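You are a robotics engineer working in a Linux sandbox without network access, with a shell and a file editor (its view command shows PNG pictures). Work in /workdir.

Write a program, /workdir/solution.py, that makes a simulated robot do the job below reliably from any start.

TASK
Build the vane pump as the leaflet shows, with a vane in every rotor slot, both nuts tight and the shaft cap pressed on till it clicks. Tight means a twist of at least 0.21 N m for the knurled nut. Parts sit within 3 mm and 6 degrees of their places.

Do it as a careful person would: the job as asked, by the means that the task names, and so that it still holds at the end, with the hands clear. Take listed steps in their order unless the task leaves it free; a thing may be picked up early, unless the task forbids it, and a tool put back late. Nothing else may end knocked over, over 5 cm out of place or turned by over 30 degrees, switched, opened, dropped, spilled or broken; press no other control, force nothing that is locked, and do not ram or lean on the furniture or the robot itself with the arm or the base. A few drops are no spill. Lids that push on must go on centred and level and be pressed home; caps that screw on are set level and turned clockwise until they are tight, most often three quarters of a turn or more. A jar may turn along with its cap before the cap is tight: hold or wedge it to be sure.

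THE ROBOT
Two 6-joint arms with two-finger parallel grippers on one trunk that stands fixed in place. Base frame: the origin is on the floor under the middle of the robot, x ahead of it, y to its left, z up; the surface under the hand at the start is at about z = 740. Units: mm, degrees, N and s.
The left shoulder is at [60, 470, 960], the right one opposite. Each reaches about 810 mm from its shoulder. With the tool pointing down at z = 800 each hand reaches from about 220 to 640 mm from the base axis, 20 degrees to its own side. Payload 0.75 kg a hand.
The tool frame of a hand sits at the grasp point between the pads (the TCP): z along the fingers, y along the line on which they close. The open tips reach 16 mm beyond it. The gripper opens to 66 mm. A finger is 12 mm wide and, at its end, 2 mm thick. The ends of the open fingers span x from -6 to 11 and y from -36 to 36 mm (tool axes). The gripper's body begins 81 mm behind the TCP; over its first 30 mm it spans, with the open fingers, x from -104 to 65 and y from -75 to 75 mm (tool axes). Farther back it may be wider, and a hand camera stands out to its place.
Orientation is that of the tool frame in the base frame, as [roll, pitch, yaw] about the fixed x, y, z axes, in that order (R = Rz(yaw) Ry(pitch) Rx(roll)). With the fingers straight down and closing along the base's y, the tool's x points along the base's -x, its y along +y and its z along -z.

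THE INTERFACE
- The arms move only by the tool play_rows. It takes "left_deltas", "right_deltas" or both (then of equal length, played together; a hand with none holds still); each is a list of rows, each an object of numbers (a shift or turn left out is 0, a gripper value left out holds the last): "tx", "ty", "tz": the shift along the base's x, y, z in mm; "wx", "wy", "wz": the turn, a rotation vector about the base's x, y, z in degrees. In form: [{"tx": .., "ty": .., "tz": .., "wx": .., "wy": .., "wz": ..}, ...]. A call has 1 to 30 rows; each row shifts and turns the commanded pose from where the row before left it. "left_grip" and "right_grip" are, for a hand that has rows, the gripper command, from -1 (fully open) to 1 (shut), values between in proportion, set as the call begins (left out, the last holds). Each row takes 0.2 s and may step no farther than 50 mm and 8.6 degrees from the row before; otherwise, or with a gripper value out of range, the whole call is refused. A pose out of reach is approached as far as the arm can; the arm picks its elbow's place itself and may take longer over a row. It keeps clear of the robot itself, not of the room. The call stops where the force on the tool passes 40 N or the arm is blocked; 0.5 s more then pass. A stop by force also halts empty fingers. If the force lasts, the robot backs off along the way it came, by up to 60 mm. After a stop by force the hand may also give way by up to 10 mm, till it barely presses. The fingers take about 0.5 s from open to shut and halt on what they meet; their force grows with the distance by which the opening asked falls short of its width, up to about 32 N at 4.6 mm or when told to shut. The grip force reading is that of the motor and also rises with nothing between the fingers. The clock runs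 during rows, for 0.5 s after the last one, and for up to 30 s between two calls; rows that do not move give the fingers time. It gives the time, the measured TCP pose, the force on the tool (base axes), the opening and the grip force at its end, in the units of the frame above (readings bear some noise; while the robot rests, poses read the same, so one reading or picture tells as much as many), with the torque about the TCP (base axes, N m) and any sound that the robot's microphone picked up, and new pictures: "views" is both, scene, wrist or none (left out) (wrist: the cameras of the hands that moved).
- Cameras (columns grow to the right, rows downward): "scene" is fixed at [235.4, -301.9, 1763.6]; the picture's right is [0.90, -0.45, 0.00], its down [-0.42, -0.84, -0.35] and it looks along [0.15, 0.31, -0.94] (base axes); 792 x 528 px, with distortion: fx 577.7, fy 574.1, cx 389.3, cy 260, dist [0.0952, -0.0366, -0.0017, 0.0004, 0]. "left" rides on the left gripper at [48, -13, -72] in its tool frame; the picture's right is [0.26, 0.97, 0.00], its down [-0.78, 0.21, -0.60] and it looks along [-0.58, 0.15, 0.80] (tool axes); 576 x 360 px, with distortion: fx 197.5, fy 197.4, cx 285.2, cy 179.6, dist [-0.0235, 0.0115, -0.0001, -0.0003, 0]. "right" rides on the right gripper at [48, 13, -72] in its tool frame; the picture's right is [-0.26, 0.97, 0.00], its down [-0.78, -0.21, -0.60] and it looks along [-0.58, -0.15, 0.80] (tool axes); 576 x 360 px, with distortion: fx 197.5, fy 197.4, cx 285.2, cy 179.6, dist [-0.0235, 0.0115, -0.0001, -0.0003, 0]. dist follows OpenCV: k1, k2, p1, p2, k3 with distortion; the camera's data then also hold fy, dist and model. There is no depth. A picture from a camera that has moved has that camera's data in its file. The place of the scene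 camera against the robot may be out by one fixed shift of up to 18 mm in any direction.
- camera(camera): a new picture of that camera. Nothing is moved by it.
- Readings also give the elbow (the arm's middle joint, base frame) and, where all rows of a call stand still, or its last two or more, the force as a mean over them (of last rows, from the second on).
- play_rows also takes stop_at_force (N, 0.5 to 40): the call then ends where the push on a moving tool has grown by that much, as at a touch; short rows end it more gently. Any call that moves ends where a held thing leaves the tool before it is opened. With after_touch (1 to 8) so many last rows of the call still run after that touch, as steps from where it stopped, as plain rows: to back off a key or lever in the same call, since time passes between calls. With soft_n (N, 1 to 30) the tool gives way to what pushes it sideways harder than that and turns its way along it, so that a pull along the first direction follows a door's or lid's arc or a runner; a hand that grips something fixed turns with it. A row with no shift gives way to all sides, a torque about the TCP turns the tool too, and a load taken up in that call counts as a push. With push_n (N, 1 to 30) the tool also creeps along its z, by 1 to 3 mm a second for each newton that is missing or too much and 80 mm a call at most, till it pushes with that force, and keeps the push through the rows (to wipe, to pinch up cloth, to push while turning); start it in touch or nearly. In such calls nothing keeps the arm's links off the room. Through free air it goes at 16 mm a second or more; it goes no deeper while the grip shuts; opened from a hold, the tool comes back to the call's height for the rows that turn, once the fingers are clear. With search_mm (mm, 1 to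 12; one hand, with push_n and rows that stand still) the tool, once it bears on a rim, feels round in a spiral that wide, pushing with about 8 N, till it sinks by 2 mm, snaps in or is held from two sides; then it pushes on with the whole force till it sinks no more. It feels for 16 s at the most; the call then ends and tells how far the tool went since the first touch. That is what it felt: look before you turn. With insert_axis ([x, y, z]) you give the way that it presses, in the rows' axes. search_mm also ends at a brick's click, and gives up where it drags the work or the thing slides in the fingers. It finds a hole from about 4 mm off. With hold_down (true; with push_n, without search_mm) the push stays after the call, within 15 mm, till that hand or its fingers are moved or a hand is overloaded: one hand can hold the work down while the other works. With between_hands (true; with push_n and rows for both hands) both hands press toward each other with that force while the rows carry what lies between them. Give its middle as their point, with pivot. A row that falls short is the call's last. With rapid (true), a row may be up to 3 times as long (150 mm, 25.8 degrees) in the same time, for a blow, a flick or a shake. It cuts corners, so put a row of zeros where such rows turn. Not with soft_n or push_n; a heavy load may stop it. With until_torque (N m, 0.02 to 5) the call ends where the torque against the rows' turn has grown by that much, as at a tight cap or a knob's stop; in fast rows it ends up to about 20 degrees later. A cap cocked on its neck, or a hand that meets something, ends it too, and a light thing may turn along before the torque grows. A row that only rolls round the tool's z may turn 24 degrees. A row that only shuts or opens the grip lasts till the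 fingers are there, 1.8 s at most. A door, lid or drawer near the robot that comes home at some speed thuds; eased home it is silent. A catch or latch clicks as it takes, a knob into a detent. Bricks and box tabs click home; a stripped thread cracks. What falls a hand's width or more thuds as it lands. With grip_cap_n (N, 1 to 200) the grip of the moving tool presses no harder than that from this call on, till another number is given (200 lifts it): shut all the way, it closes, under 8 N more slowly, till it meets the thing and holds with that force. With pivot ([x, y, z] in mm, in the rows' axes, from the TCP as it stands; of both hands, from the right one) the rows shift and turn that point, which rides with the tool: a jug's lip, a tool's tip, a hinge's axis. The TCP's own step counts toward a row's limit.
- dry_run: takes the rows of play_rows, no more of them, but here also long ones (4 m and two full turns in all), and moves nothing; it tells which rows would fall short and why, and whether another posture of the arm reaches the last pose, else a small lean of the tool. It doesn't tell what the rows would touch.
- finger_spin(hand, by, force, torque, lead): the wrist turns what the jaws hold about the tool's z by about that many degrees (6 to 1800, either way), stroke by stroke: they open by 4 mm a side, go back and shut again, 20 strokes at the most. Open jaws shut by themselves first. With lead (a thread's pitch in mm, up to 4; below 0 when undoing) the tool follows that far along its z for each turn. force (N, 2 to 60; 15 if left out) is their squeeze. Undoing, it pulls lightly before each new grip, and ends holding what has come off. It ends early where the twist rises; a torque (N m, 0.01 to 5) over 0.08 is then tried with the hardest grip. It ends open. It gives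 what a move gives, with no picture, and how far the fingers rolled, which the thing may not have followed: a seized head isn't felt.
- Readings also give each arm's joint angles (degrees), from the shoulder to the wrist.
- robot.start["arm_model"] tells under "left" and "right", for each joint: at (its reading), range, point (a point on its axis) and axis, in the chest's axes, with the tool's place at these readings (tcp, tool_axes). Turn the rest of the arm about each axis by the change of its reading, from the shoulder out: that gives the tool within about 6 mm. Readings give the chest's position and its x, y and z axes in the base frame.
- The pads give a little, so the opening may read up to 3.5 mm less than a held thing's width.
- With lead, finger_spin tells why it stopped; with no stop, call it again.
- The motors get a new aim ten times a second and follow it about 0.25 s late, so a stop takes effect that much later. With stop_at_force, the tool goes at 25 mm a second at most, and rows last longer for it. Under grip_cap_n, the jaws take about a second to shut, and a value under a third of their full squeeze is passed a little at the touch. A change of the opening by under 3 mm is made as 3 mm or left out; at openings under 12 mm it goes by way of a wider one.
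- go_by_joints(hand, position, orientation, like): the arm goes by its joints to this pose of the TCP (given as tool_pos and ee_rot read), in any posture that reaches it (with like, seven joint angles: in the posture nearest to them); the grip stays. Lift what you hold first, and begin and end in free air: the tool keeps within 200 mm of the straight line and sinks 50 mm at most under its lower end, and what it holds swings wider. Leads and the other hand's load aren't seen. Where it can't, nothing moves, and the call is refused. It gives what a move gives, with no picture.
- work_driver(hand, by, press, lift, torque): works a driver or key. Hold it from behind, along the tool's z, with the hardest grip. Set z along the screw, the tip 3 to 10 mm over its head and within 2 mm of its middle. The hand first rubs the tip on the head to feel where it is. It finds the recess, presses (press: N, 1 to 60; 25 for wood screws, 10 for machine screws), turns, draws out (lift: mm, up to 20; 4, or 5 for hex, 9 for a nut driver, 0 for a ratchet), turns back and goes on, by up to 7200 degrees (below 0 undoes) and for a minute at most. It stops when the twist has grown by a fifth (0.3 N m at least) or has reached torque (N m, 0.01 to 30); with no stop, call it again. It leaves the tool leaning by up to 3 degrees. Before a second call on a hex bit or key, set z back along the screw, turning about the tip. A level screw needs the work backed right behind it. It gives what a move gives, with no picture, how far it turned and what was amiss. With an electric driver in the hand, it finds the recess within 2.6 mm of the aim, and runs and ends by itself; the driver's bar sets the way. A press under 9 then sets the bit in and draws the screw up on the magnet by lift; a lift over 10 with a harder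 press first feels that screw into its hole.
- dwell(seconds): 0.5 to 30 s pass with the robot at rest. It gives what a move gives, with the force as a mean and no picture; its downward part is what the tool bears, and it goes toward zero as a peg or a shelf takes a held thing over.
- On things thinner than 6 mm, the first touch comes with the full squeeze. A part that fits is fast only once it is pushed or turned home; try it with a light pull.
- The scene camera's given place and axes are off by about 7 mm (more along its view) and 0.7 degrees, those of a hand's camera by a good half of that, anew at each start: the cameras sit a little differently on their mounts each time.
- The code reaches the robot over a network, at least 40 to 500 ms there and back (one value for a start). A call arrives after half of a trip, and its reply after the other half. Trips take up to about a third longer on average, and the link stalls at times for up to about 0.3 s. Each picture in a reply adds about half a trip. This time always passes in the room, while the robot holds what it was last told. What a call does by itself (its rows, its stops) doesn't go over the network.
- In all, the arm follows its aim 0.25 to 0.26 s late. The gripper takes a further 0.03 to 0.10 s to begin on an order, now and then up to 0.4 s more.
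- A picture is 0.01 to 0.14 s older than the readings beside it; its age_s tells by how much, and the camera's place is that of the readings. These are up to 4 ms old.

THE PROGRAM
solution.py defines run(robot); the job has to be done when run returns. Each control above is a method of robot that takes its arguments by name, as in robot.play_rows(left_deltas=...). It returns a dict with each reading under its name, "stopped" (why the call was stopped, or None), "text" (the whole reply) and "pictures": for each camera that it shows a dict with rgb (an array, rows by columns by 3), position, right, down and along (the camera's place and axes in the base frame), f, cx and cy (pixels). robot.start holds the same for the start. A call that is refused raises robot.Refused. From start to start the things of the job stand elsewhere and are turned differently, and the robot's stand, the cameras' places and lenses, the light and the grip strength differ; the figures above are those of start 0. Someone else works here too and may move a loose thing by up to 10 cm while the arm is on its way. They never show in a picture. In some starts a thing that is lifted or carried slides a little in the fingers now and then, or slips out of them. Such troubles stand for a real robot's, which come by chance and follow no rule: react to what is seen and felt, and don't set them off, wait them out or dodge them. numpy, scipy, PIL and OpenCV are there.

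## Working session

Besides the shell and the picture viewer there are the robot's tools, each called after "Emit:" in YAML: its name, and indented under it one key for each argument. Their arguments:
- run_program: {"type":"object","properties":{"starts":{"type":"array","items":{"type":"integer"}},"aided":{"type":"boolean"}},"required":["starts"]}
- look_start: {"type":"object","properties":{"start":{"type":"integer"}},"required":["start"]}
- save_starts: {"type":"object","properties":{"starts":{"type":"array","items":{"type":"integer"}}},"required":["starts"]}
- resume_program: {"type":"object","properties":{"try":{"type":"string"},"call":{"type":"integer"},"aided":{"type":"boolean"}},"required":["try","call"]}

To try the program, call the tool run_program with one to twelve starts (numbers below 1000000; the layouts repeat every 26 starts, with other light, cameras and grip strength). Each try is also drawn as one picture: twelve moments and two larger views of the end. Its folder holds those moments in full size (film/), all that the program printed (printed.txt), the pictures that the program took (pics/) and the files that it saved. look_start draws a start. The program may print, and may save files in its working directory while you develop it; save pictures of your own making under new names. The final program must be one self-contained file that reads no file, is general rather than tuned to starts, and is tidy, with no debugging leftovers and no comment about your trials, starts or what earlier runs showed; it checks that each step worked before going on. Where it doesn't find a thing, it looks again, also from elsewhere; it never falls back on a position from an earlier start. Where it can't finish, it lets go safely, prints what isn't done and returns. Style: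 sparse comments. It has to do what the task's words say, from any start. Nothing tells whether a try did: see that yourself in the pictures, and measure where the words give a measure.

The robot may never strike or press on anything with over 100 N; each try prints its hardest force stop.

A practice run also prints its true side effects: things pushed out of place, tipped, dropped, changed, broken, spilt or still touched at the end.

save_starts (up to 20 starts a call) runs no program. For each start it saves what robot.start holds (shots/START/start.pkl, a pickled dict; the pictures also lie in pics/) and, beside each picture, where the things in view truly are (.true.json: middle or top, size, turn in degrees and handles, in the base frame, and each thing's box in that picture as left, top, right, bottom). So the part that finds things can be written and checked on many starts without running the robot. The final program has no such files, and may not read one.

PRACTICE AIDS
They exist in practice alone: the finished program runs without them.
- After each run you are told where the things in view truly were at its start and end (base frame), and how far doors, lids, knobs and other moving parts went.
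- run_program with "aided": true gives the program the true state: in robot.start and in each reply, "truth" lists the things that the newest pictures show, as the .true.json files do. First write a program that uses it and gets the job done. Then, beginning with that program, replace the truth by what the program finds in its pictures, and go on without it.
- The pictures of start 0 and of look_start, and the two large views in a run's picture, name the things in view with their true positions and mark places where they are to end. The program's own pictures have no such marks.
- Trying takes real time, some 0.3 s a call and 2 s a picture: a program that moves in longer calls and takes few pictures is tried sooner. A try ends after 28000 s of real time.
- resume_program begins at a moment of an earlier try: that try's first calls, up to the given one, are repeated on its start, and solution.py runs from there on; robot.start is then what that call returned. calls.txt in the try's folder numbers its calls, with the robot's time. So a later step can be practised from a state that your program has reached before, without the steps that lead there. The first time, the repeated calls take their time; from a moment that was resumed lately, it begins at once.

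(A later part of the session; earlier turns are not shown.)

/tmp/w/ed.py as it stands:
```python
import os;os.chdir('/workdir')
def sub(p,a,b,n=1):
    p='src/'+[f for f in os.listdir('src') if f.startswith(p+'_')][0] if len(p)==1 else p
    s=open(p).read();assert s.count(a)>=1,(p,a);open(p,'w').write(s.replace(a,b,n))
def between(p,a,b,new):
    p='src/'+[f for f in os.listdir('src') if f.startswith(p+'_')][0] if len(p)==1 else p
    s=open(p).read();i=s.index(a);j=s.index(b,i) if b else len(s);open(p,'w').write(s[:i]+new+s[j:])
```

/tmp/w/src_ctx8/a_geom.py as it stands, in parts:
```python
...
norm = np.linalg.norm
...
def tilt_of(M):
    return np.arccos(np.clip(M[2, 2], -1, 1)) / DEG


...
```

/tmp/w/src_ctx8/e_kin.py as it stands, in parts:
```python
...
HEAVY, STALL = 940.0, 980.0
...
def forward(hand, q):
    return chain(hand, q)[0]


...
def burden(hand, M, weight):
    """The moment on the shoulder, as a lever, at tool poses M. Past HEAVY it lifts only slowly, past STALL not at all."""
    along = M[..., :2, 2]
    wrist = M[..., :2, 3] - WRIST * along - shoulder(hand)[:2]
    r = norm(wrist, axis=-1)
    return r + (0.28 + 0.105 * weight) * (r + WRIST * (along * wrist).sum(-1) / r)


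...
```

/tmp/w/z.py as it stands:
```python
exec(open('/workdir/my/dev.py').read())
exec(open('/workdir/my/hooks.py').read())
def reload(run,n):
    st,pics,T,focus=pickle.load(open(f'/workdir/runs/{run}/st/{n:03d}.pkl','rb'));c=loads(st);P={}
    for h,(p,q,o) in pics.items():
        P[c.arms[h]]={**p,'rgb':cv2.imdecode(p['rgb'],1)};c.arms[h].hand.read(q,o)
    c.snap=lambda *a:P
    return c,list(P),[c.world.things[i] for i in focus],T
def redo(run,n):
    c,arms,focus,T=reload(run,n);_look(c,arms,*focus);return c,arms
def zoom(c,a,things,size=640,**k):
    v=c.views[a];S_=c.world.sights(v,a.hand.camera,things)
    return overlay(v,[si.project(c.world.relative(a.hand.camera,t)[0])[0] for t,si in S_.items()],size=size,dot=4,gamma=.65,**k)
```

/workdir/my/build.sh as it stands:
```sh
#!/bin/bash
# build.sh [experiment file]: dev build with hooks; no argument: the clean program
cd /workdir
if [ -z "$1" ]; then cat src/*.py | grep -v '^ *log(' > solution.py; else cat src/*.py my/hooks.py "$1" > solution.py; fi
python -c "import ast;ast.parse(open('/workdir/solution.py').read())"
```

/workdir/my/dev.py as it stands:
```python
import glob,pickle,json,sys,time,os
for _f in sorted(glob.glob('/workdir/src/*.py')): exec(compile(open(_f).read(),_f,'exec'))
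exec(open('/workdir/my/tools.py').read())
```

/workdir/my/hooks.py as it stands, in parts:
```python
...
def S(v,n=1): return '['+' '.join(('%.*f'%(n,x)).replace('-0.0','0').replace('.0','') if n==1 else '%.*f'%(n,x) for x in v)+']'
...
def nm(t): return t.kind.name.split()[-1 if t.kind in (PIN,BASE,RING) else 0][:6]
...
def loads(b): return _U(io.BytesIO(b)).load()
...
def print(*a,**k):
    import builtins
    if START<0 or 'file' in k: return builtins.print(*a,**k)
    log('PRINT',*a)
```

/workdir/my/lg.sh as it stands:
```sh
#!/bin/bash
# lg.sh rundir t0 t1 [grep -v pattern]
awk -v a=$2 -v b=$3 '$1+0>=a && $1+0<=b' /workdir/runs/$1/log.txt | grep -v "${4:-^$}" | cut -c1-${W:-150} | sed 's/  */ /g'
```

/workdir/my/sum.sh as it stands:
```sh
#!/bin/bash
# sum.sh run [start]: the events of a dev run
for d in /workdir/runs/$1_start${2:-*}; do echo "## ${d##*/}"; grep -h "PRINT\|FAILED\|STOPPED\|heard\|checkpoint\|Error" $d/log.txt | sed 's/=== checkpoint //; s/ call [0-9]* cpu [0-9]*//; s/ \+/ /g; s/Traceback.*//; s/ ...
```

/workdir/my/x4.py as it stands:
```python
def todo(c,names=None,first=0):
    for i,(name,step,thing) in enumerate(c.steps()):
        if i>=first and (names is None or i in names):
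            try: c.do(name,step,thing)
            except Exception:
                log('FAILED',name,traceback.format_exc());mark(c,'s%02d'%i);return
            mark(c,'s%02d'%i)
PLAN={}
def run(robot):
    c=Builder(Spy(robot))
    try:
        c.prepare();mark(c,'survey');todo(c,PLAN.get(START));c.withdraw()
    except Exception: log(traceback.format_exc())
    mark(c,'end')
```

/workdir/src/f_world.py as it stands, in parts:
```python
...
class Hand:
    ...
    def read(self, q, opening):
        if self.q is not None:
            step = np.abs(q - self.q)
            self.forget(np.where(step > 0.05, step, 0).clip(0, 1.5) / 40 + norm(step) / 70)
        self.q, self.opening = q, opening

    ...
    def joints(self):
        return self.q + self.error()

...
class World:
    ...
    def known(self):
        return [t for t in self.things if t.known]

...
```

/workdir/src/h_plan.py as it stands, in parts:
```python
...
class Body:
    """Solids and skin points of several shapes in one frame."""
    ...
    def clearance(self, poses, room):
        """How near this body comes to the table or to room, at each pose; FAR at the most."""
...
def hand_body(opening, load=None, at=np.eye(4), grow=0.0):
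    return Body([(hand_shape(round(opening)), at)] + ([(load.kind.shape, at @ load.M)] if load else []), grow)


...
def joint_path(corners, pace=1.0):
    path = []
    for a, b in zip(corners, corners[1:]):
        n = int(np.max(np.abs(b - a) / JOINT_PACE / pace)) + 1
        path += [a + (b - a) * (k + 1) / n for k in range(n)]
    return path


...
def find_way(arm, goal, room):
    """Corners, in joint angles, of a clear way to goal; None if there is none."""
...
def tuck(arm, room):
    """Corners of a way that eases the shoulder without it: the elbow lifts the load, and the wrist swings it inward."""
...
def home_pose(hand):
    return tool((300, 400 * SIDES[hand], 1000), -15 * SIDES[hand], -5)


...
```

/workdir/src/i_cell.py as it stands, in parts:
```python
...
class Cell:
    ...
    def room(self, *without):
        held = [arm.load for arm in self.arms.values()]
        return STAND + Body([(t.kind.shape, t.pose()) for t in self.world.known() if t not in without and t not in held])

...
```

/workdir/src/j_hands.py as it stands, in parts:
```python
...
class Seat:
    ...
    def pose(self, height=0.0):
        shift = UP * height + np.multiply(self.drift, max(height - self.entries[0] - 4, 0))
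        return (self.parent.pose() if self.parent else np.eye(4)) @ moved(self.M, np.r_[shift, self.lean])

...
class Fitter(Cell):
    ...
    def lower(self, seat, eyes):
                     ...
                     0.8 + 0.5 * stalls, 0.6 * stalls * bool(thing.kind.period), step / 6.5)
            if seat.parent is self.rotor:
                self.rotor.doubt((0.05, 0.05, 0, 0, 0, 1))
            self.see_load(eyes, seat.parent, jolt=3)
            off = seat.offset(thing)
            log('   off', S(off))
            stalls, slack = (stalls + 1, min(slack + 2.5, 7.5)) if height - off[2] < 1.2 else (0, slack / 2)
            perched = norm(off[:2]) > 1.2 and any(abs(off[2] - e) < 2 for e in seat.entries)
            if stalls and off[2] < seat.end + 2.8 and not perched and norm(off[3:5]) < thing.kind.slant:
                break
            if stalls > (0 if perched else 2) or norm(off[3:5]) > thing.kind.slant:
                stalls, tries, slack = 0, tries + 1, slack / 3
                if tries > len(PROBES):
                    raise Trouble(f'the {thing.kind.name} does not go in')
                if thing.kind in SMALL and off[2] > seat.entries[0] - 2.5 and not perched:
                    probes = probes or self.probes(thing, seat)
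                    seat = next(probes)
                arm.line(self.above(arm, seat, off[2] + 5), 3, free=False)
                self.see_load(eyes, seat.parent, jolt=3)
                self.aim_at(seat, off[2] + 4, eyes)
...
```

```bash
cd /workdir; cat > /tmp/w/e5.py <<'EOF'
exec(open('/tmp/w/ed.py').read())
sub('j','''            if stalls and off[2] < seat.end + 2.8 and not perched and norm(off[3:5]) < thing.kind.slant:
                break
            if stalls > (0 if perched else 2) or norm(off[3:5]) > thing.kind.slant:
''','''            askew = norm(off[3:5]) > thing.kind.slant
            if off[2] < seat.end + (2.8 if stalls else 1) and not perched and (seat.end > 0 or not askew):
                break
            if stalls > (0 if perched else 2) or askew:
''')
EOF
python /tmp/w/e5.py; for a in "193 415 440" "194 1675 1700" "197 1180 1205" "197 1300 1345" "197 1600 1625"; do set -- $a; my/lg.sh 038_start$1 $2 $3 ' grip\|TEXT' | awk '!/ mv /||NR<3' | cut -c1-120; echo; done; my/build.sh my/x4.py
```

```text
 421.2 mv l 33 [306 253 824] miss [1.1 -0.7 0.3] 0.4 Fz -3
 422.9 look 96 l[0 0 0] ring:0.00/0
 422.9 PRINT fitting the cam ring: the cam ring is not where it was
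 429.9 look 97 l[0 0 0] 
 432.8 look 98 l[0 0 0] ring:0.71/179
 432.8 direct 0.7 detour inf
 436.1 look 99 l[2 -1.9 1.1] ring:0.72/221
 439.3 look 100 l[-0.3 -0.5 0.5] ring:0.70/282

1679.0 mv l 17 [300 400 1000] miss [0.7 -1.6 -0.3] 0.5 Fz 1
1681.8 mv r 10 [377 -33 829] miss [2 3.1 0.2] 0.3 Fz 2
1683.6 look 298 r[0 0 0] nut:0.00/0
1683.6 PRINT tightening nut 2: the nut is not where it was
1686.1 look 299 r[0 0 0] 
1691.7 look 300 r[0 0 0] 
1695.7 look 301 r[0.2 0.3 0] nut:0.79/49
1695.7 direct 0.0 detour inf

1181.8 mv l 5 [471 4 884] miss [0.9 1.4 -0.8] 0.5 Fz -4
1182.6 look 255 l[-0.2 -1 0.4] r[-0.1 0.1 0.1] body:0.51/201 steel:0.73/305
1182.6 seated [0.3 0 -0.2 0.3 -0.1 -0.3] 0.73 TRUE [480 0 836] yaw -90 tilt 0
1182.6 === checkpoint s13 call 701 cpu 148
1182.6 direct 0.9 detour inf
1189.9 look 256 l[1.1 0.1 -1.2] cover:0.00/0
1189.9 PRINT fitting the cover: the cover is not where it was
1194.4 look 257 l[2.1 -1.2 2.5] 
1196.7 look 258 l[0.5 1.3 0.4] cover:0.78/185
1196.7 direct 0.7 detour inf
1200.6 look 259 l[3.1 -1.1 3.3] cover:0.81/230
1203.6 look 260 l[0.9 -0.2 0.9] cover:0.78/292

1300.1 look 284 r[0 -0.2 -0.5] l[0.3 0 0.7] body:0.72/126 nut:0.75/114 held [7 -0.2 27.2] t2.2 inB [34.8 13.5 73.1 -170.
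1301.8 mv r 3 [485 -36 895] miss [0.2 -0.5 -4.9] 0.4 Fz -0
1302.5 look 285 r[-0.1 0.5 -0.3] l[0.3 0 0.4] body:0.77/113 nut:0.66/116 held [7.5 0.5 28.6] t2.5 inB [35.1 12.1 58.8 -1
1305.4 look 286 r[-0.2 0 -0.4] l[0.2 0 0.3] body:0.76/112 nut:0.72/117 held [7.5 0.4 31.8] t1.8 inB [35 12.5 58.5 -169.8
1308.4 look 287 r[0.3 0 -1] l[0.1 -0.1 0.1] body:0.74/116 nut:0.70/116 held [7 0.4 31.9] t1.0 inB [35.5 12.3 58.5 -169.7
1311.4 STOPPED play_rows stopped in row 2 (right hand): the held thing left the tool; the commanded pose is now the meas
1312.2 PRINT tightening nut 1: the nut has slipped from the fingers
1314.4 look 288 r[-0.1 0.4 -0.8] body:0.62/78
1314.4 in [0.78 0.78]
1319.2 look 289 r[1.5 -0.9 -2.4] body:0.69/36
1319.2 in [0.78 0.80]
1320.1 look 290 r[0.2 0 -0.1] body:0.88/22 nut:0.79/78
1320.1 stroke right -90
1330.0 look 291 r[-0.2 0.8 -1.4] body:0.68/79
1333.1 look 292 r[0 -0.4 0.4] body:0.71/101
1337.9 NUT 0 z 58.4 o 27.6 short 0.3 effort 0.6 0 [0 0 0] [-7 -9 3] TRUE [493 -35 872] yaw 179 tilt 0

1603.4 mv r 8 [568 -131 825] miss [0.9 -3 3.8] 0.2 Fz 3
1605.0 look 303 r[-0.4 -0.4 0.4] nut:0.89/63
1608.0 look 304 r[0.2 0 0.4] nut:0.00/0
1608.0 PRINT tightening nut 2: the nut is not where it was
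1612.9 look 305 r[-0.9 -3.2 0.2] 
1615.4 look 306 r[-0.1 -0.6 -0.8] nut:0.91/53
1615.4 direct 0.1 detour inf
1618.6 look 307 r[-0.1 0.1 0.4] nut:0.88/66
1621.6 look 308 r[-0.1 -0.8 0.4] nut:0.82/89
```

Emit:
run_program:
  starts: [196,201,202,203,204,205,206,207]
  aided: true

```text
start 196: the program ran to its end; ended at 2057 s after 1083 calls; force stops 0; side effects: none; picture: runs/039_start196/film.png
truly, at the start (base frame, mm): bronze wear plate middle [514.0, 236.0, 762.0], turned -86.0 degrees; cam ring middle [492.0, 431.0, 761.0], turned 63.0 degrees; steel port plate middle [618.0, 244.0, 762.0], turned -86.0 degrees; dowel pin middle [629.0, -180.0, 778.0], turned -87.0 degrees; dowel pin middle [631.0, -220.0, 778.0], turned -87.0 degrees; pump shaft middle [634.0, -270.0, 791.0], turned -87.0 degrees; slotted rotor middle [632.0, -340.0, 777.0], turned -87.0 degrees; pump vane middle [547.0, -185.0, 770.0], turned 3.0 degrees; pump vane middle [549.0, -221.0, 770.0], turned 3.0 degrees; pump vane middle [551.0, -257.0, 770.0], turned 3.0 degrees; pump vane middle [553.0, -293.0, 770.0], turned 3.0 degrees; pump vane middle [555.0, -328.0, 770.0], turned 3.0 degrees; pump vane middle [557.0, -364.0, 770.0], turned 3.0 degrees; knurled nut middle [417.0, 53.0, 751.0], turned 59.0 degrees; knurled nut middle [469.0, -274.0, 751.0], turned -148.0 degrees; shaft cap middle [661.0, -127.0, 748.0], turned 61.0 degrees
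truly, at the end (base frame, mm): bronze wear plate middle [530.0, 0.0, 806.0], turned -90.0 degrees; cam ring middle [530.0, 0.0, 821.0], turned -90.0 degrees; steel port plate middle [530.0, 0.0, 836.0], turned -90.0 degrees; pump cover middle [530.0, 0.0, 849.0], turned 90.0 degrees; knurled nut middle [517.0, 35.0, 865.0], turned 75.0 degrees; knurled nut middle [543.0, -35.0, 865.0], turned -94.0 degrees; shaft cap middle [530.0, 0.0, 872.0], turned 50.0 degrees; ribbed board middle [561.0, 305.0, 749.0], turned -86.0 degrees; pump parts holder middle [594.0, -272.0, 753.0], turned -87.0 degrees

start 201: the program ran to its end; ended at 1724 s after 894 calls; force stops 0; side effects: none; picture: runs/039_start201/film.png
truly, at the start (base frame, mm): bronze wear plate middle [466.0, 197.0, 762.0], turned -94.0 degrees; cam ring middle [556.0, 36.0, 759.0], turned 165.0 degrees; steel port plate middle [570.0, 190.0, 762.0], turned -94.0 degrees; pump cover middle [631.0, 339.0, 764.0], turned -53.0 degrees; dowel pin middle [603.0, -165.0, 778.0], turned -77.0 degrees; dowel pin middle [612.0, -204.0, 778.0], turned -77.0 degrees; pump shaft middle [623.0, -252.0, 791.0], turned -77.0 degrees; slotted rotor middle [633.0, -322.0, 777.0], turned -77.0 degrees; pump vane middle [523.0, -183.0, 770.0], turned 13.0 degrees; pump vane middle [531.0, -218.0, 770.0], turned 13.0 degrees; pump vane middle [539.0, -253.0, 770.0], turned 13.0 degrees; pump vane middle [547.0, -288.0, 770.0], turned 13.0 degrees; pump vane middle [555.0, -323.0, 770.0], turned 13.0 degrees; pump vane middle [563.0, -358.0, 770.0], turned 13.0 degrees; knurled nut middle [273.0, -17.0, 751.0], turned 19.0 degrees; knurled nut middle [355.0, -340.0, 751.0], turned -79.0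 degrees
truly, at the end (base frame, mm): bronze wear plate middle [480.0, -50.0, 806.0], turned -90.0 degrees; cam ring middle [480.0, -50.0, 821.0], turned 90.0 degrees; steel port plate middle [480.0, -50.0, 836.0], turned -90.0 degrees; pump cover middle [480.0, -50.0, 849.0], turned -90.0 degrees; knurled nut middle [467.0, -15.0, 865.0], turned 9.0 degrees; knurled nut middle [493.0, -85.0, 865.0], turned -99.0 degrees; shaft cap middle [480.0, -50.0, 872.0], turned 27.0 degrees; ribbed board middle [523.0, 259.0, 749.0], turned -94.0 degrees; pump parts holder middle [584.0, -261.0, 753.0], turned -77.0 degrees

start 202: the program ran to its end; ended at 1830 s after 897 calls; force stops 0; side effects: none; picture: runs/039_start202/film.png
truly, at the start (base frame, mm): bronze wear plate middle [418.0, 72.0, 762.0], turned -81.0 degrees; cam ring middle [313.0, 227.0, 760.0], turned -11.0 degrees; steel port plate middle [521.0, 89.0, 762.0], turned -81.0 degrees; pump cover middle [504.0, 295.0, 757.0], turned -25.0 degrees; dowel pin middle [564.0, -238.0, 778.0], turned -84.0 degrees; dowel pin middle [568.0, -278.0, 778.0], turned -84.0 degrees; pump shaft middle [573.0, -328.0, 791.0], turned -84.0 degrees; slotted rotor middle [574.0, -398.0, 777.0], turned -84.0 degrees; pump vane middle [482.0, -247.0, 770.0], turned 6.0 degrees; pump vane middle [486.0, -282.0, 770.0], turned 6.0 degrees; pump vane middle [489.0, -318.0, 770.0], turned 6.0 degrees; pump vane middle [493.0, -354.0, 770.0], turned 6.0 degrees; pump vane middle [497.0, -390.0, 770.0], turned 6.0 degrees; pump vane middle [500.0, -426.0, 770.0], turned 6.0 degrees; knurled nut middle [636.0, -152.0, 751.0], turned -146.0 degrees; knurled nut middle [399.0, -48.0, 751.0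], turned -10.0 degrees
truly, at the end (base frame, mm): bronze wear plate middle [480.0, -100.0, 806.0], turned -90.0 degrees; cam ring middle [480.0, -100.0, 821.0], turned 90.0 degrees; steel port plate middle [480.0, -100.0, 836.0], turned -90.0 degrees; pump cover middle [480.0, -100.0, 849.0], turned -90.0 degrees; pump shaft middle [480.0, -100.0, 827.0], turned -29.0 degrees; knurled nut middle [493.0, -135.0, 865.0], turned -112.0 degrees; knurled nut middle [467.0, -65.0, 865.0], turned 57.0 degrees; shaft cap middle [480.0, -100.0, 872.0], turned 89.0 degrees; pump parts holder middle [533.0, -332.0, 753.0], turned -84.0 degrees; ribbed board middle [459.0, 144.0, 749.0], turned -81.0 degrees

start 203: the program ran to its end; ended at 688 s after 290 calls; force stops 0; side effects: cam ring is still touched; picture: runs/039_start203/film.png
truly, at the start (base frame, mm): bronze wear plate middle [413.0, 186.0, 762.0], turned -89.0 degrees; cam ring middle [483.0, 55.0, 758.0], turned -167.0 degrees; steel port plate middle [517.0, 187.0, 762.0], turned -89.0 degrees; pump cover middle [584.0, 329.0, 758.0], turned 96.0 degrees; dowel pin middle [613.0, -194.0, 778.0], turned -96.0 degrees; dowel pin middle [609.0, -233.0, 778.0], turned -96.0 degrees; pump shaft middle [604.0, -283.0, 791.0], turned -96.0 degrees; slotted rotor middle [591.0, -352.0, 777.0], turned -96.0 degrees; pump vane middle [532.0, -185.0, 770.0], turned -6.0 degrees; pump vane middle [528.0, -221.0, 770.0], turned -6.0 degrees; pump vane middle [525.0, -257.0, 770.0], turned -6.0 degrees; pump vane middle [521.0, -293.0, 770.0], turned -6.0 degrees; pump vane middle [517.0, -329.0, 770.0], turned -6.0 degrees; pump vane middle [514.0, -365.0, 770.0], turned -6.0 degrees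; knurled nut middle [629.0, -120.0, 751.0], turned -155.0 degrees; knurled nut middle [395.0, -285.0, 751.0], turned -73.0 degrees
truly, at the end (base frame, mm): bronze wear plate middle [530.0, -50.0, 806.0], turned -90.0 degrees; cam ring middle [497.0, 38.0, 789.0], turned -168.0 degrees; steel port plate middle [517.0, 187.0, 762.0], turned -89.0 degrees; pump cover middle [584.0, 329.0, 758.0], turned 96.0 degrees; dowel pin middle [543.0, -15.0, 818.0], turned -55.0 degrees; dowel pin middle [517.0, -85.0, 818.0], turned -68.0 degrees; pump shaft middle [530.0, -50.0, 827.0], turned -89.0 degrees; slotted rotor middle [530.0, -50.0, 821.0], turned 31.0 degrees; pump vane middle [532.0, -185.0, 770.0], turned -6.0 degrees; pump vane middle [528.0, -221.0, 770.0], turned -6.0 degrees; pump vane middle [525.0, -257.0, 770.0], turned -6.0 degrees; pump vane middle [521.0, -293.0, 770.0], turned -6.0 degrees; pump vane middle [517.0, -329.0, 770.0], turned -6.0 degrees; pump vane middle [514.0, -365.0, 770.0], turned -6.0 degrees; knurled nut middle [629.0, -120.0, 751.0], turned -155.0 degrees; knurled nut middle [395.0, -285.0, 751.0], turned -73.0 degrees

start 204: the program ran to its end; ended at 1955 s after 1000 calls; force stops 0; side effects: none; picture: runs/039_start204/film.png
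truly, at the start (base frame, mm): bronze wear plate middle [510.0, 268.0, 762.0], turned -79.0 degrees; cam ring middle [581.0, 487.0, 760.0], turned -119.0 degrees; steel port plate middle [612.0, 288.0, 762.0], turned -79.0 degrees; pump cover middle [654.0, 396.0, 762.0], turned -169.0 degrees; dowel pin middle [551.0, -121.0, 778.0], turned -103.0 degrees; dowel pin middle [542.0, -160.0, 778.0], turned -103.0 degrees; pump shaft middle [531.0, -209.0, 791.0], turned -103.0 degrees; slotted rotor middle [510.0, -276.0, 777.0], turned -103.0 degrees; pump vane middle [471.0, -103.0, 770.0], turned -13.0 degrees; pump vane middle [463.0, -138.0, 770.0], turned -13.0 degrees; pump vane middle [455.0, -174.0, 770.0], turned -13.0 degrees; pump vane middle [447.0, -209.0, 770.0], turned -13.0 degrees; pump vane middle [439.0, -244.0, 770.0], turned -13.0 degrees; pump vane middle [431.0, -279.0, 770.0], turned -13.0 degrees; knurled nut middle [375.0, 13.0, 751.0], turned -58.0 degrees; knurled nut middle [374.0, 87.0, 751.0], turned 138.0 degrees
truly, at the end (base frame, mm): bronze wear plate middle [480.0, 100.0, 806.0], turned -90.0 degrees; cam ring middle [480.0, 100.0, 821.0], turned 90.0 degrees; steel port plate middle [480.0, 100.0, 836.0], turned -90.0 degrees; pump cover middle [480.0, 100.0, 849.0], turned 90.0 degrees; knurled nut middle [467.0, 135.0, 865.0], turned -19.0 degrees; knurled nut middle [493.0, 65.0, 865.0], turned 151.0 degrees; shaft cap middle [480.0, 100.0, 872.0], turned 138.0 degrees; ribbed board middle [549.0, 342.0, 749.0], turned -79.0 degrees; pump parts holder middle [492.0, -200.0, 753.0], turned -103.0 degrees

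start 205: the program ran to its end; ended at 1966 s after 1050 calls; force stops 2, the hardest at 40 N; side effects: none; picture: runs/039_start205/film.png
truly, at the start (base frame, mm): bronze wear plate middle [516.0, 231.0, 762.0], turned -88.0 degrees; cam ring middle [497.0, 427.0, 761.0], turned -78.0 degrees; steel port plate middle [619.0, 235.0, 762.0], turned -88.0 degrees; pump cover middle [342.0, 180.0, 749.0], turned 13.0 degrees; dowel pin middle [448.0, -132.0, 778.0], turned -80.0 degrees; dowel pin middle [455.0, -171.0, 778.0], turned -80.0 degrees; pump shaft middle [463.0, -221.0, 791.0], turned -80.0 degrees; slotted rotor middle [470.0, -291.0, 777.0], turned -80.0 degrees; pump vane middle [367.0, -146.0, 770.0], turned 10.0 degrees; pump vane middle [373.0, -182.0, 770.0], turned 10.0 degrees; pump vane middle [380.0, -217.0, 770.0], turned 10.0 degrees; pump vane middle [386.0, -253.0, 770.0], turned 10.0 degrees; pump vane middle [392.0, -288.0, 770.0], turned 10.0 degrees; pump vane middle [398.0, -324.0, 770.0], turned 10.0 degrees; knurled nut middle [615.0, -4.0, 751.0], turned -49.0 degrees; knurled nut middle [606.0, -98.0, 751.0], turned 114.0 degrees
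truly, at the end (base frame, mm): bronze wear plate middle [480.0, 0.0, 806.0], turned -90.0 degrees; cam ring middle [480.0, 0.0, 821.0], turned 90.0 degrees; steel port plate middle [480.0, 0.0, 836.0], turned 90.0 degrees; pump cover middle [480.0, 0.0, 849.0], turned -90.0 degrees; pump shaft middle [480.0, 0.0, 827.0], turned -92.0 degrees; knurled nut middle [467.0, 35.0, 865.0], turned -95.0 degrees; knurled nut middle [493.0, -35.0, 865.0], turned 138.0 degrees; shaft cap middle [480.0, 0.0, 872.0], turned 117.0 degrees; pump parts holder middle [423.0, -226.0, 753.0], turned -80.0 degrees; ribbed board middle [565.0, 298.0, 749.0], turned -88.0 degrees

start 206: the program ran to its end; ended at 2069 s after 1049 calls; force stops 0; side effects: none; picture: runs/039_start206/film.png
truly, at the start (base frame, mm): bronze wear plate middle [432.0, 226.0, 762.0], turned -116.0 degrees; cam ring middle [413.0, 359.0, 761.0], turned -25.0 degrees; steel port plate middle [525.0, 180.0, 762.0], turned -116.0 degrees; pump cover middle [600.0, 330.0, 765.0], turned 65.0 degrees; dowel pin middle [570.0, -213.0, 778.0], turned -99.0 degrees; dowel pin middle [564.0, -253.0, 778.0], turned -99.0 degrees; pump shaft middle [556.0, -302.0, 791.0], turned -99.0 degrees; slotted rotor middle [539.0, -370.0, 777.0], turned -99.0 degrees; pump vane middle [489.0, -200.0, 770.0], turned -9.0 degrees; pump vane middle [483.0, -236.0, 770.0], turned -9.0 degrees; pump vane middle [478.0, -271.0, 770.0], turned -9.0 degrees; pump vane middle [472.0, -307.0, 770.0], turned -9.0 degrees; pump vane middle [466.0, -342.0, 770.0], turned -9.0 degrees; pump vane middle [460.0, -378.0, 770.0], turned -9.0 degrees; knurled nut middle [397.0, -67.0, 751.0], turned 179.0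 degrees; knurled nut middle [652.0, -348.0, 751.0], turned 150.0 degrees
truly, at the end (base frame, mm): bronze wear plate middle [480.0, 0.0, 806.0], turned -90.0 degrees; cam ring middle [480.0, 0.0, 821.0], turned 90.0 degrees; steel port plate middle [480.0, 0.0, 836.0], turned -90.0 degrees; pump cover middle [480.0, 0.0, 849.0], turned -90.0 degrees; pump shaft middle [480.0, 0.0, 827.0], turned -90.0 degrees; knurled nut middle [467.0, 35.0, 865.0], turned -175.0 degrees; knurled nut middle [493.0, -35.0, 865.0], turned -165.0 degrees; shaft cap middle [480.0, 0.0, 872.0], turned 141.0 degrees; pump parts holder middle [516.0, -296.0, 753.0], turned -99.0 degrees; ribbed board middle [507.0, 261.0, 749.0], turned -116.0 degrees

start 207: the program ran to its end; ended at 2004 s after 983 calls; force stops 0; side effects: none; picture: runs/039_start207/film.png
truly, at the start (base frame, mm): bronze wear plate middle [492.0, 170.0, 762.0], turned -71.0 degrees; cam ring middle [402.0, 179.0, 756.0], turned -65.0 degrees; steel port plate middle [590.0, 204.0, 762.0], turned -71.0 degrees; pump cover middle [567.0, 424.0, 755.0], turned -141.0 degrees; dowel pin middle [573.0, -254.0, 778.0], turned -85.0 degrees; dowel pin middle [577.0, -294.0, 778.0], turned -85.0 degrees; pump shaft middle [581.0, -344.0, 791.0], turned -85.0 degrees; slotted rotor middle [580.0, -414.0, 777.0], turned -85.0 degrees; pump vane middle [492.0, -261.0, 770.0], turned 5.0 degrees; pump vane middle [495.0, -296.0, 770.0], turned 5.0 degrees; pump vane middle [497.0, -332.0, 770.0], turned 5.0 degrees; pump vane middle [500.0, -368.0, 770.0], turned 5.0 degrees; pump vane middle [503.0, -404.0, 770.0], turned 5.0 degrees; pump vane middle [506.0, -440.0, 770.0], turned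 5.0 degrees; knurled nut middle [274.0, -266.0, 751.0], turned 18.0 degrees; knurled nut middle [301.0, -390.0, 751.0], turned -153.0 degrees
truly, at the end (base frame, mm): bronze wear plate middle [480.0, -50.0, 806.0], turned -90.0 degrees; cam ring middle [480.0, -50.0, 821.0], turned -90.0 degrees; steel port plate middle [480.0, -50.0, 836.0], turned -91.0 degrees; pump cover middle [480.0, -50.0, 849.0], turned 90.0 degrees; pump shaft middle [480.0, -50.0, 827.0], turned -30.0 degrees; knurled nut middle [467.0, -15.0, 865.0], turned -70.0 degrees; knurled nut middle [493.0, -85.0, 865.0], turned 1.0 degrees; shaft cap middle [480.0, -50.0, 872.0], turned -91.0 degrees; pump parts holder middle [541.0, -347.0, 753.0], turned -85.0 degrees; ribbed board middle [520.0, 248.0, 749.0], turned -71.0 degrees
```

```bash
cd /workdir; my/sum.sh 039 | sed 's/[0-9]* s[0-9][0-9];//g'; grep -c probes runs/039_*/log.txt | tr '\n' ' '; echo; t=$(grep "checkpoint s04" runs/039_start203/log.txt | awk '{print int($1)}'); my/lg.sh 039_start203 $t 700 | cut -c1-130 | head -80
```

```text
## 039_start196
 56 survey;1134 ! cover is not where it was;2039 heard: snap;2056 end;
## 039_start201
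 44 survey;1705 heard: snap;1723 end;
## 039_start202
 46 survey;1386 ! fingers have lost the nut;1811 heard: snap;1830 end;
## 039_start203
 54 survey;551 ! left hand finds no clear way;577 !re is nowhere to leave the cam ring;600 !re is nowhere to leave the cam ring;621 !re is nowhere to leave the cam ring;642 !re is nowhere to leave the cam ring;663 !re is nowhere to leave the cam ring;663 FAILED fitting the cam ring ;684 PRINT there is nowhere to leave the cam ring;688 end;
## 039_start204
 44 survey;1938 heard: snap;1955 end;
## 039_start205
 102 survey;431 STOP(left hand): the held thing left the tool;432 ! cam ring has slipped from the fingers;1023 STOP(left hand): the force on the tool passed its limit at 40 N ;1024 ! left hand was stopped on its way;1026 STOP(left hand): the force on the tool passed its limit at 40 N ;1026 ! left hand was stopped on its way;1947 heard: snap;1966 end;
## 039_start206
 46 survey;2051 heard: snap;2068 end;
## 039_start207
 56 survey;1988 heard: snap;2003 end;
runs/039_start196/log.txt:0 runs/039_start201/log.txt:0 runs/039_start202/log.txt:0 runs/039_start203/log.txt:0 runs/039_start204/log.txt:0 runs/039_start205/log.txt:0 runs/039_start206/log.txt:0 runs/039_start207/log.txt:0 
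 507.9 look 95 r[-0.1 0.6 -0.5] l[-0.2 -0.1 -0.1] body:0.69/343 rotor:0.73/265
 507.9 seated [0.1 0 -0.9 0.4 -0.4 0.7] 0.73 TRUE [530 -50 821] yaw 31 tilt 0
 507.9 === checkpoint s04 call 261 cpu 45
 512.1 mv l 9 [430 48 861] miss [-0.5 0.6 -1] 0.3 Fz 1
 513.1 look 96 l[-0.9 -0.2 2.2] ring:0.65/191
 513.1 identify ring 0.67 steel 0.40 cover 0.23
 513.1 direct 3.2 detour 2.1
 517.3 mv l 4 [449 61 831] miss [-0.3 1.1 -5.5] 0.7 Fz -3
 519.5 look 97 l[0.2 -0.2 0.1] ring:0.64/222
 519.5 identify ring 0.65 steel 0.38 cover 0.21
 522.6 mv l 5 [473 58 791] miss [-0.9 1.1 -0.2] 0.3 Fz 2
 523.7 look 98 l[0.1 -0.1 -0.2] ring:0.65/295
 525.2 mv l 1 [473 57 789] miss [-0.1 1 -0.7] 0.4 Fz 3
 527.1 mv l 4 c [474 53 774] miss [1.1 1.3 0.5] 0.3 Fz 4
 528.1 look 99 l[0.2 0 0.3] ring:0.69/317
 529.6 mv l 1 c [474 53 774] miss [-0.1 0.5 0] 0.2 Fz 1
 531.9 grip l 0 -> 58.0 [0.1 -1.3 -0.4]
 533.0 look 100 l[0 0 0] ring:0.70/312 held [8.7 0.4 25.8] t15.4 inB [-102.5 -46.2 -55.5 -76.6]
 535.5 mv l 6 [490 34 813] miss [-3.4 2.7 -8.5] 0.9 Fz -5
 536.5 look 101 l[0 0 0] ring:0.67/312 held [8.7 0.3 25.8] t14.7 inB [-86.6 -34.4 -24.3 -76.8]
 542.0 mv r 20 [300 -400 1000] miss [-2 1 -4.6] 1.1 Fz 3
 551.2 mv r 1 [300 -400 1000] miss [-1.5 -0.7 1.4] 0.4 Fz -3
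 551.2 PRINT fitting the cam ring: the left hand finds no clear way
 577.8 mv r 1 [300 -400 1000] miss [0.8 -0.7 -2.4] 0.5 Fz -1
 577.8 PRINT fitting the cam ring: there is nowhere to leave the cam ring
 599.4 mv r 1 [300 -400 1000] miss [0.7 -0.2 4.2] 0.9 Fz 1
 600.4 PRINT fitting the cam ring: there is nowhere to leave the cam ring
 621.7 mv r 1 [300 -400 1000] miss [0.9 0.5 -1.9] 0.4 Fz 4
 621.7 PRINT fitting the cam ring: there is nowhere to leave the cam ring
 642.5 mv r 1 [300 -400 1000] miss [-1.7 -0.6 1.7] 0.1 Fz 0
 642.5 PRINT fitting the cam ring: there is nowhere to leave the cam ring
 663.0 mv r 1 [300 -400 1000] miss [0.4 0.9 -3] 0.5 Fz -3
 663.0 PRINT fitting the cam ring: there is nowhere to leave the cam ring
 663.0 FAILED fitting the cam ring Traceback (most recent call last):
 663.0 === checkpoint s05 call 285 cpu 161
 683.0 mv r 1 [300 -400 1000] miss [1.4 0.8 4.1] 0.9 Fz -2
 684.1 PRINT there is nowhere to leave the cam ring
 686.8 grip r 58.4 -> 58.2 [0 -0.1 -0.1]
 688.1 mv r 1 [300 -400 1000] miss [0.2 -0.8 -2.7] 0.8 Fz 2
 688.1 === checkpoint end call 290 cpu 179
```

```bash
cd /workdir; cat src/e_kin.py; cat > /tmp/w/t5.py <<'EOF'
exec(open('/tmp/w/z.py').read())
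def log(*a): pass
st,_,_=pickle.load(open('/workdir/runs/039_start203/ck/s05.pkl','rb'));c=loads(st);arm=c.arms['left'];thing,hold,room=arm.load,arm.hold,c.room()
print(S(arm.pose()[:3,3]),S(arm.hand.joints()),arm.burden(arm.hand.joints()),HEAVY,STALL,'tilt',tilt_of(arm.pose()),S(arm.pose()[:3,2],2))
body=hand_body(arm.hand.opening,thing)
print('gap',body.clearance(arm.pose()[None],room),[(nm(t),body.clearance(arm.pose()[None],Body([(t.kind.shape,t.pose())])).round(0)[0]) for t in c.world.known() if t is not thing and body.clearance(arm.pose()[None],Body([(t.kind.shape,t.pose())]))[0]<29])
_s=safest
def safest(arm,ways,room):
    out=[]
    for corners in ways:
        path = np.array([corners[0]] + joint_path(corners, 0.4))
        poses = np.array([forward(arm.name, q) for q in path])
        went, gap = np.r_[0, np.cumsum(norm(np.diff(poses[:, :3, 3], axis=0), axis=1))], body.clearance(poses, room)
        need = np.minimum(np.minimum(gap[0] + 0.2 * went, gap[-1] + 0.2 * (went[-1] - went)) - 1, 20)
        hoist = -np.diff(path[:, 1]).clip(None, 0) @ (burden(arm.name, poses[1:], arm.weight) > STALL)
        out.append('%.0f/%.1f'%((gap-need).min(),hoist))
    print(len(ways),*out[:60]);return None
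tuck(arm,room);find_way(arm,home_pose('left'),room)
EOF
python /tmp/w/t5.py; rm -f my/a.png; cp runs/039_start203/film/$(ls runs/039_start203/film | tail -1) my/a.png; ls runs/039_start203/film | tail -3
```

```text
# ---------------------------------------------------------------- the arms' kinematics

SIDES = {'left': 1, 'right': -1}
LOWEST = np.array([-120, -70, 25, -170, 12, -170.0])
HIGHEST = np.array([120, 68.5, 170, 170, 122, 170.0])
CRANK, BONE, WRIST = 59.55, 300.0, 199.8
FLANGE = ry(90)
HEAVY, STALL = 940.0, 980.0


def shoulder(hand):
    return np.array([60, 470.0 * SIDES[hand], 960])


def chain(hand, q):
    """The tool's pose, and each joint's axis and a point on it."""
    s = -SIDES[hand]
    R1 = rz(s * q[0]) @ ry(q[1])
    R3 = R1 @ ry(q[2] - 90)
    R4 = R3 @ rx(s * q[3])
    R6 = R4 @ ry(q[4]) @ rx(s * q[5])
    top = shoulder(hand)
    elbow = top + R1 @ (CRANK, 0, BONE)
    wrist = elbow + R3[:, 0] * BONE
    axes = np.array([s * UP, R1[:, 1], R1[:, 1], s * R3[:, 0], R4[:, 1], s * R6[:, 0]])
    return frame(wrist + R6[:, 0] * WRIST, R6 @ FLANGE), axes, np.array([top, top, elbow, wrist, wrist, wrist])


def forward(hand, q):
    return chain(hand, q)[0]


def jacobian(hand, q, point):
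    """Shift of a point that rides with the tool, and the tool's turn, per degree of each joint."""
    _, axes, points = chain(hand, q)
    return np.vstack([np.cross(axes, point - points).T * DEG, axes.T])


def inverse(hand, M):
    """Joint angles for one tool pose or a stack of them, with the wrist bent down; NaN out of reach."""
    s = -SIDES[hand]
    w = M[..., :3, 3] - M[..., :3, 2] * WRIST - shoulder(hand)
    d, upper, crank = norm(w, axis=-1), np.hypot(CRANK, BONE), np.arctan2(CRANK, BONE)
    with np.errstate(invalid='ignore'):
        q2 = np.pi + crank - np.arccos((upper ** 2 + BONE ** 2 - d * d) / (2 * BONE * upper))
        q1 = (np.arctan2(np.hypot(w[..., 0], w[..., 1]), w[..., 2]) - crank
              - np.arccos((upper ** 2 + d * d - BONE ** 2) / (2 * upper * d)))
    q0, pitch = np.arctan2(w[..., 1], w[..., 0]), q1 + q2 - np.pi / 2
    x = np.stack([np.cos(q0) * np.cos(pitch), np.sin(q0) * np.cos(pitch), -np.sin(pitch)], -1)
    y = np.stack([-np.sin(q0), np.cos(q0), 0 * q0], -1)
    W = np.stack([x, y, np.cross(x, y)], -2) @ M[..., :3, :3] @ FLANGE.T
    return np.stack([s * q0, q1, q2, s * np.arctan2(W[..., 1, 0], -W[..., 2, 0]), np.arccos(np.clip(W[..., 0, 0], -1, 1)),
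                     s * np.arctan2(W[..., 0, 1], W[..., 0, 2])], -1) / DEG


def burden(hand, M, weight):
    """The moment on the shoulder, as a lever, at tool poses M. Past HEAVY it lifts only slowly, past STALL not at all."""
    along = M[..., :2, 2]
    wrist = M[..., :2, 3] - WRIST * along - shoulder(hand)[:2]
    r = norm(wrist, axis=-1)
    return r + (0.28 + 0.105 * weight) * (r + WRIST * (along * wrist).sum(-1) / r)


def by_elbow(hand, M, lean):
    """Joint angles with the shoulder at lean that give the tool pose M but for a shift outward."""
    w = M[:3, 3] - M[:3, 2] * WRIST - shoulder(hand)
    x, _, z = ry(lean) @ (CRANK, 0, BONE)
    r = x + np.sqrt(max(BONE ** 2 - (w[2] - z) ** 2, 0))
    return inverse(hand, shifted(M, np.r_[w[:2], 0] * (r / norm(w[:2]) - 1)))


def strain(q):
    """0 for an easy posture, rising toward the joints' ends, full stretch and a straight wrist; inf beyond."""
    with np.errstate(invalid='ignore'):
        room = np.minimum(q - LOWEST, HIGHEST - q)
        cost = (np.maximum(1 - room / (10, 8, 25, 25, 18, 15), 0) ** 2).sum(-1)
        return np.where((room >= 0).all(-1), cost, np.inf)


[487.4 36.1 803.8] [50.3 47.3 70.6 -24 39.8 82] 1027.1711653192249 940.0 980.0 tilt 151.21718750190414 [0.46 -0.15 -0.88]
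gap [11.79] [('body', np.float64(12.0)), ('bronze', np.float64(12.0))]
175 -17/0.0 -17/0.0 -25/0.0 -17/0.0 -25/0.0 -17/0.0 -15/0.0 -28/0.0 -25/0.0 -17/0.0 -15/0.0 -20/0.0 -17/0.0 -25/0.0 -29/0.0 -31/0.0 -20/0.0 -29/0.0 -15/0.0 -28/0.0 -25/0.0 -17/0.0 -31/0.0 -21/0.0 -25/0.0 -17/0.0 -20/0.0 -31/0.0 -28/0.0 -24/0.0 -31/0.0 -21/0.0 -21/0.0 -25/0.0 -19/0.0 -25/0.0 -19/0.0 -31/0.0 -29/0.0 -28/0.0 -15/0.0 -26/0.0 -21/0.0 -21/0.0 -31/0.0 -20/0.0 -21/0.0 -22/0.0 -21/0.0 -21/0.0 -15/0.0 -28/0.0 -15/0.0 -31/0.0 -28/0.0 -24/0.0 -28/0.0 -15/0.0 -15/0.0 -28/0.0
48 1/5.7 1/6.5 1/7.2 1/5.7 -14/4.2 -2/4.2 1/8.2 -5/9.5 1/6.5 -14/5.7 1/5.7 1/6.5 -14/7.2 1/7.2 -5/9.6 -14/6.5 1/8.2 1/7.1 -5/8.6 1/8.6 1/8.6 1/8.6 1/9.9 -5/10.7 1/8.6 -14/8.2 1/8.2 -5/12.1 -14/9.5 1/8.5 1/9.9 -5/11.9 -6/13.3 -4/14.6 -14/12.2 -5/12.1 -6/13.2 -7/15.3 -4/14.6 1/10.0 1/9.9 -5/9.6 -14/9.9 1/9.9 -6/13.2 -4/14.6 -14/13.3 -14/14.6
09_422s.png
10_525s.png
11_688s.png
```

```bash
cd /workdir; my/lg.sh 039_start205 1010 1060 'stops so far\|TEXT stopped' | cut -c1-130; cat > /tmp/w/t6.py <<'EOF'
exec(open('/tmp/w/z.py').read())
for run in sys.argv[1:]:
    M=pickle.load(open(f'/workdir/runs/{run}/moves.pkl','rb'))
    for i,(name,free,w,q0,a0,path,aim,q1,lag,stop) in enumerate(M):
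        if stop and 'force' in stop and w>1.5:
            for m in M[i-3:i+1]:
                if m[0]==name:
                    print(run,m[2],'q0',S(m[3],0),'B %.0f'%burden(name,forward(name,m[3]),w),'path q1',S(m[5][:8,1]),'B',S(burden(name,np.array([forward(name,q) for q in m[5][:8]]),w),0),'end',S(m[7],0))
            print()
EOF
python /tmp/w/t6.py 039_start205 038_start194
```

```text
1010.2 mv l 5 [615 246 789] miss [3.2 0.3 2.3] 0.6 Fz 3
1011.0 look 231 l[0 0 0.1] board:0.66/309 steel:0.65/264
1012.3 mv l 3 [616 247 786] miss [1.1 -0.3 0.9] 0.4 Fz 2
1013.3 mv l 1 [616 247 787] miss [0.2 0.5 -0.3] 0.3 Fz 3
1014.5 mv l 2 c [616 247 778] miss [1.4 -0.3 1.3] 0.6 Fz 2
1015.2 look 232 l[0 0 0] board:0.69/280 steel:0.65/262
1016.2 mv l 1 c [616 247 777] miss [0.8 0.1 0.2] 0.3 Fz 3
1017.7 grip l 0 -> 57.7 [0.4 -0.2 -0.1]
1018.5 look 233 l[-0.2 -0.1 0] steel:0.69/259 held [8.3 0 18.3] t0.3 inB [-233.4 141.7 -43 2.5]
1020.6 mv l 6 [617 247 817] miss [1.5 0.1 -3.1] 0.2 Fz -9
1021.4 look 234 l[-0.2 -0.1 -0.9] steel:0.67/260 held [8.3 0 18.3] t0.1 inB [-233.4 142.9 -6.3 2.5]
1023.2 STOPPED play_rows stopped in row 5 (left hand): the force on the tool passed its limit at 40 N (the readings are from after
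1024.0 mv l 10 [479 12 922] miss [132.6 236.5 -78] 5.6 Fz -2
1024.0 PRINT fitting the steel plate: the left hand was stopped on its way
1026.0 STOPPED play_rows stopped in row 5 (left hand): the force on the tool passed its limit at 40 N (the readings are from after
1026.8 mv l 36 [317 355 794] miss [287.6 -104.2 79.6] 145.3 Fz -1
1026.8 PRINT fitting the steel plate: the left hand was stopped on its way
1035.3 mv l 32 [317 355 794] miss [2.1 -3.1 1.2] 0.8 Fz -9
1040.4 mv r 17 [300 -400 1000] miss [-1.1 0.3 2.5] 0.6 Fz 0
1041.4 mv l 1 [317 355 794] miss [0 -0.9 -2.2] 0.3 Fz -1
1042.2 look 235 l[0 0 0] steel:0.68/259 held [8.3 0 18.4] t0.4 inB [-354.4 -154.8 -30.2 149.4]
1044.4 mv l 7 [317 355 768] miss [0.4 -0.9 -0.1] 0.3 Fz 1
1045.5 mv l 2 c [317 355 763] miss [-1.1 0.4 -0.1] 0.3 Fz -1
1046.7 mv l 2 c [317 355 758] miss [-0.6 0.3 3] 0.4 Fz 17
1048.9 grip l 66.0 -> 66.1 [-0.1 -0.1 0.1]
1050.9 mv l 6 [317 355 803] miss [-0.5 -0.4 1.7] 0.7 Fz -4
1051.6 look 236 l[0 -1 -0.3] steel:0.77/176
1053.9 grip r 30.4 -> 30.4 [-0.1 -0.7 0]
1055.7 mv l 5 [281 319 869] miss [-0.7 -0.1 1] 0.2 Fz -5
1056.5 look 237 l[0 0 0] 
1058.2 mv l 3 [296 317 844] miss [0 -0.4 -2.1] 0.6 Fz 1
1058.9 look 238 l[0.2 -0.3 -0.6] steel:0.83/184
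1058.9 identify steel 0.83 cover 0.60
039_start205 0.0 q0 [11 59 55 43 63 -96] B 919 path q1 [59.3 59.8] B [919 919] end [11 60 55 44 62 -97]
039_start205 0.0 q0 [11 60 55 44 62 -97] B 920 path q1 [59.8] B [918] end [11 60 55 44 62 -97]
039_start205 3.1 q0 [11 60 55 44 62 -97] B 919 path q1 [59.1 58.4 57.7 57 56.3 55.6] B [919 919 919 919 919 919] end [11 56 55 43 65 -94]
039_start205 3.1 q0 [11 56 55 43 65 -94] B 921 path q1 [52.7 49.2 48.2 47.3 46.3 45.3 44.4 43.4] B [924 921 920 919 918 917 915 914] end [11 54 52 40 71 -86]

039_start205 0.0 q0 [11 60 55 44 62 -97] B 920 path q1 [59.8] B [918] end [11 60 55 44 62 -97]
039_start205 3.1 q0 [11 60 55 44 62 -97] B 919 path q1 [59.1 58.4 57.7 57 56.3 55.6] B [919 919 919 919 919 919] end [11 56 55 43 65 -94]
039_start205 3.1 q0 [11 56 55 43 65 -94] B 921 path q1 [52.7 49.2 48.2 47.3 46.3 45.3 44.4 43.4] B [924 921 920 919 918 917 915 914] end [11 54 52 40 71 -86]
039_start205 3.1 q0 [11 54 52 40 71 -86] B 922 path q1 [51.9 49.4 47.9 46.4 44.9 43.4 41.9 40.4] B [925 921 912 903 892 881 870 857] end [11 54 46 37 80 -77]

038_start194 0.0 q0 [22 65 51 57 58 -100] B 942 path q1 [64.7] B [941] end [22 65 51 57 58 -100]
038_start194 3.1 q0 [22 65 51 57 58 -100] B 942 path q1 [63.9 63.1 62.3 61.5 60.8 60] B [942 942 942 942 942 942] end [22 61 52 54 61 -96]
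038_start194 3.1 q0 [22 61 52 54 61 -96] B 942 path q1 [58 54.7 51.4 48.1 44.8 46.8 48.8 50.8] B [940 936 930 921 910 926 941 955] end [21 61 53 52 64 -91]
```

```bash
cd /workdir; cat > /tmp/w/t7.py <<'EOF'
exec(open('/tmp/w/z.py').read())
rows=[]
for f in sorted(glob.glob('/workdir/runs/03[4-9]_*/moves.pkl')):
    for name,free,w,q0,a0,path,aim,q1,lag,stop in pickle.load(open(f,'rb')):
        P=np.vstack([q0,path]);h=-np.diff(P[:,1]);B=burden(name,np.array([forward(name,q) for q in P[1:]]),w)
        k=(h>1.5)&(B<=HEAVY)
        if k.sum()>=2 and np.sort(B[k])[-2]>860: rows.append((np.sort(B[k])[-2],w,h[k].max(),h[k&(B>860)].sum(),bool(stop and 'force' in stop),(q1-path[-1])[1],f.split('/')[-2][4:]))
rows.sort(reverse=True)
for lo in range(930,850,-10):
    R=[r for r in rows if lo<=r[0]<lo+10]
    print(lo,len(R),' '.join('%s(w%.0f %.1f/%.0f m%.1f)'%('STOP' if r[4] else '',r[1],r[2],r[3],r[5]) for r in sorted(R,key=lambda r:(-r[4],-r[3]))[:7]))
EOF
python /tmp/w/t7.py
```

```text
930 4 STOP(w3 3.3/16 m1.7) (w5 2.3/20 m0.6) (w3 2.7/8 m-0.3) (w3 2.7/5 m0.4)
920 4 STOP(w3 3.5/7 m12.9) STOP(w3 2.5/5 m32.2) (w5 2.4/17 m0.2) (w3 3.1/12 m0.0)
910 4 (w5 3.0/18 m0.1) (w3 2.2/18 m-0.5) (w3 2.4/15 m-0.3) (w5 3.5/7 m-0.6)
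900 7 (w3 3.5/14 m0.8) (w2 2.7/12 m0.5) (w3 2.8/8 m-0.1) (w5 3.5/7 m-0.3) (w5 3.3/7 m-0.3) (w3 3.3/7 m0.5) (w3 2.8/6 m0.0)
890 4 (w3 3.6/17 m0.2) (w5 2.8/6 m-0.6) (w3 2.7/5 m-0.9) (w3 2.3/5 m-0.2)
880 3 (w3 2.8/9 m-0.7) (w2 3.6/8 m-1.0) (w3 3.5/7 m0.6)
870 5 (w2 1.6/9 m-0.2) (w2 2.4/9 m0.1) (w3 2.4/5 m-0.4) (w3 2.2/4 m0.5) (w3 1.6/3 m-0.7)
860 4 (w2 3.6/7 m0.5) (w2 3.1/6 m-0.4) (w5 3.1/6 m-0.4) (w3 1.9/4 m0.3)
```

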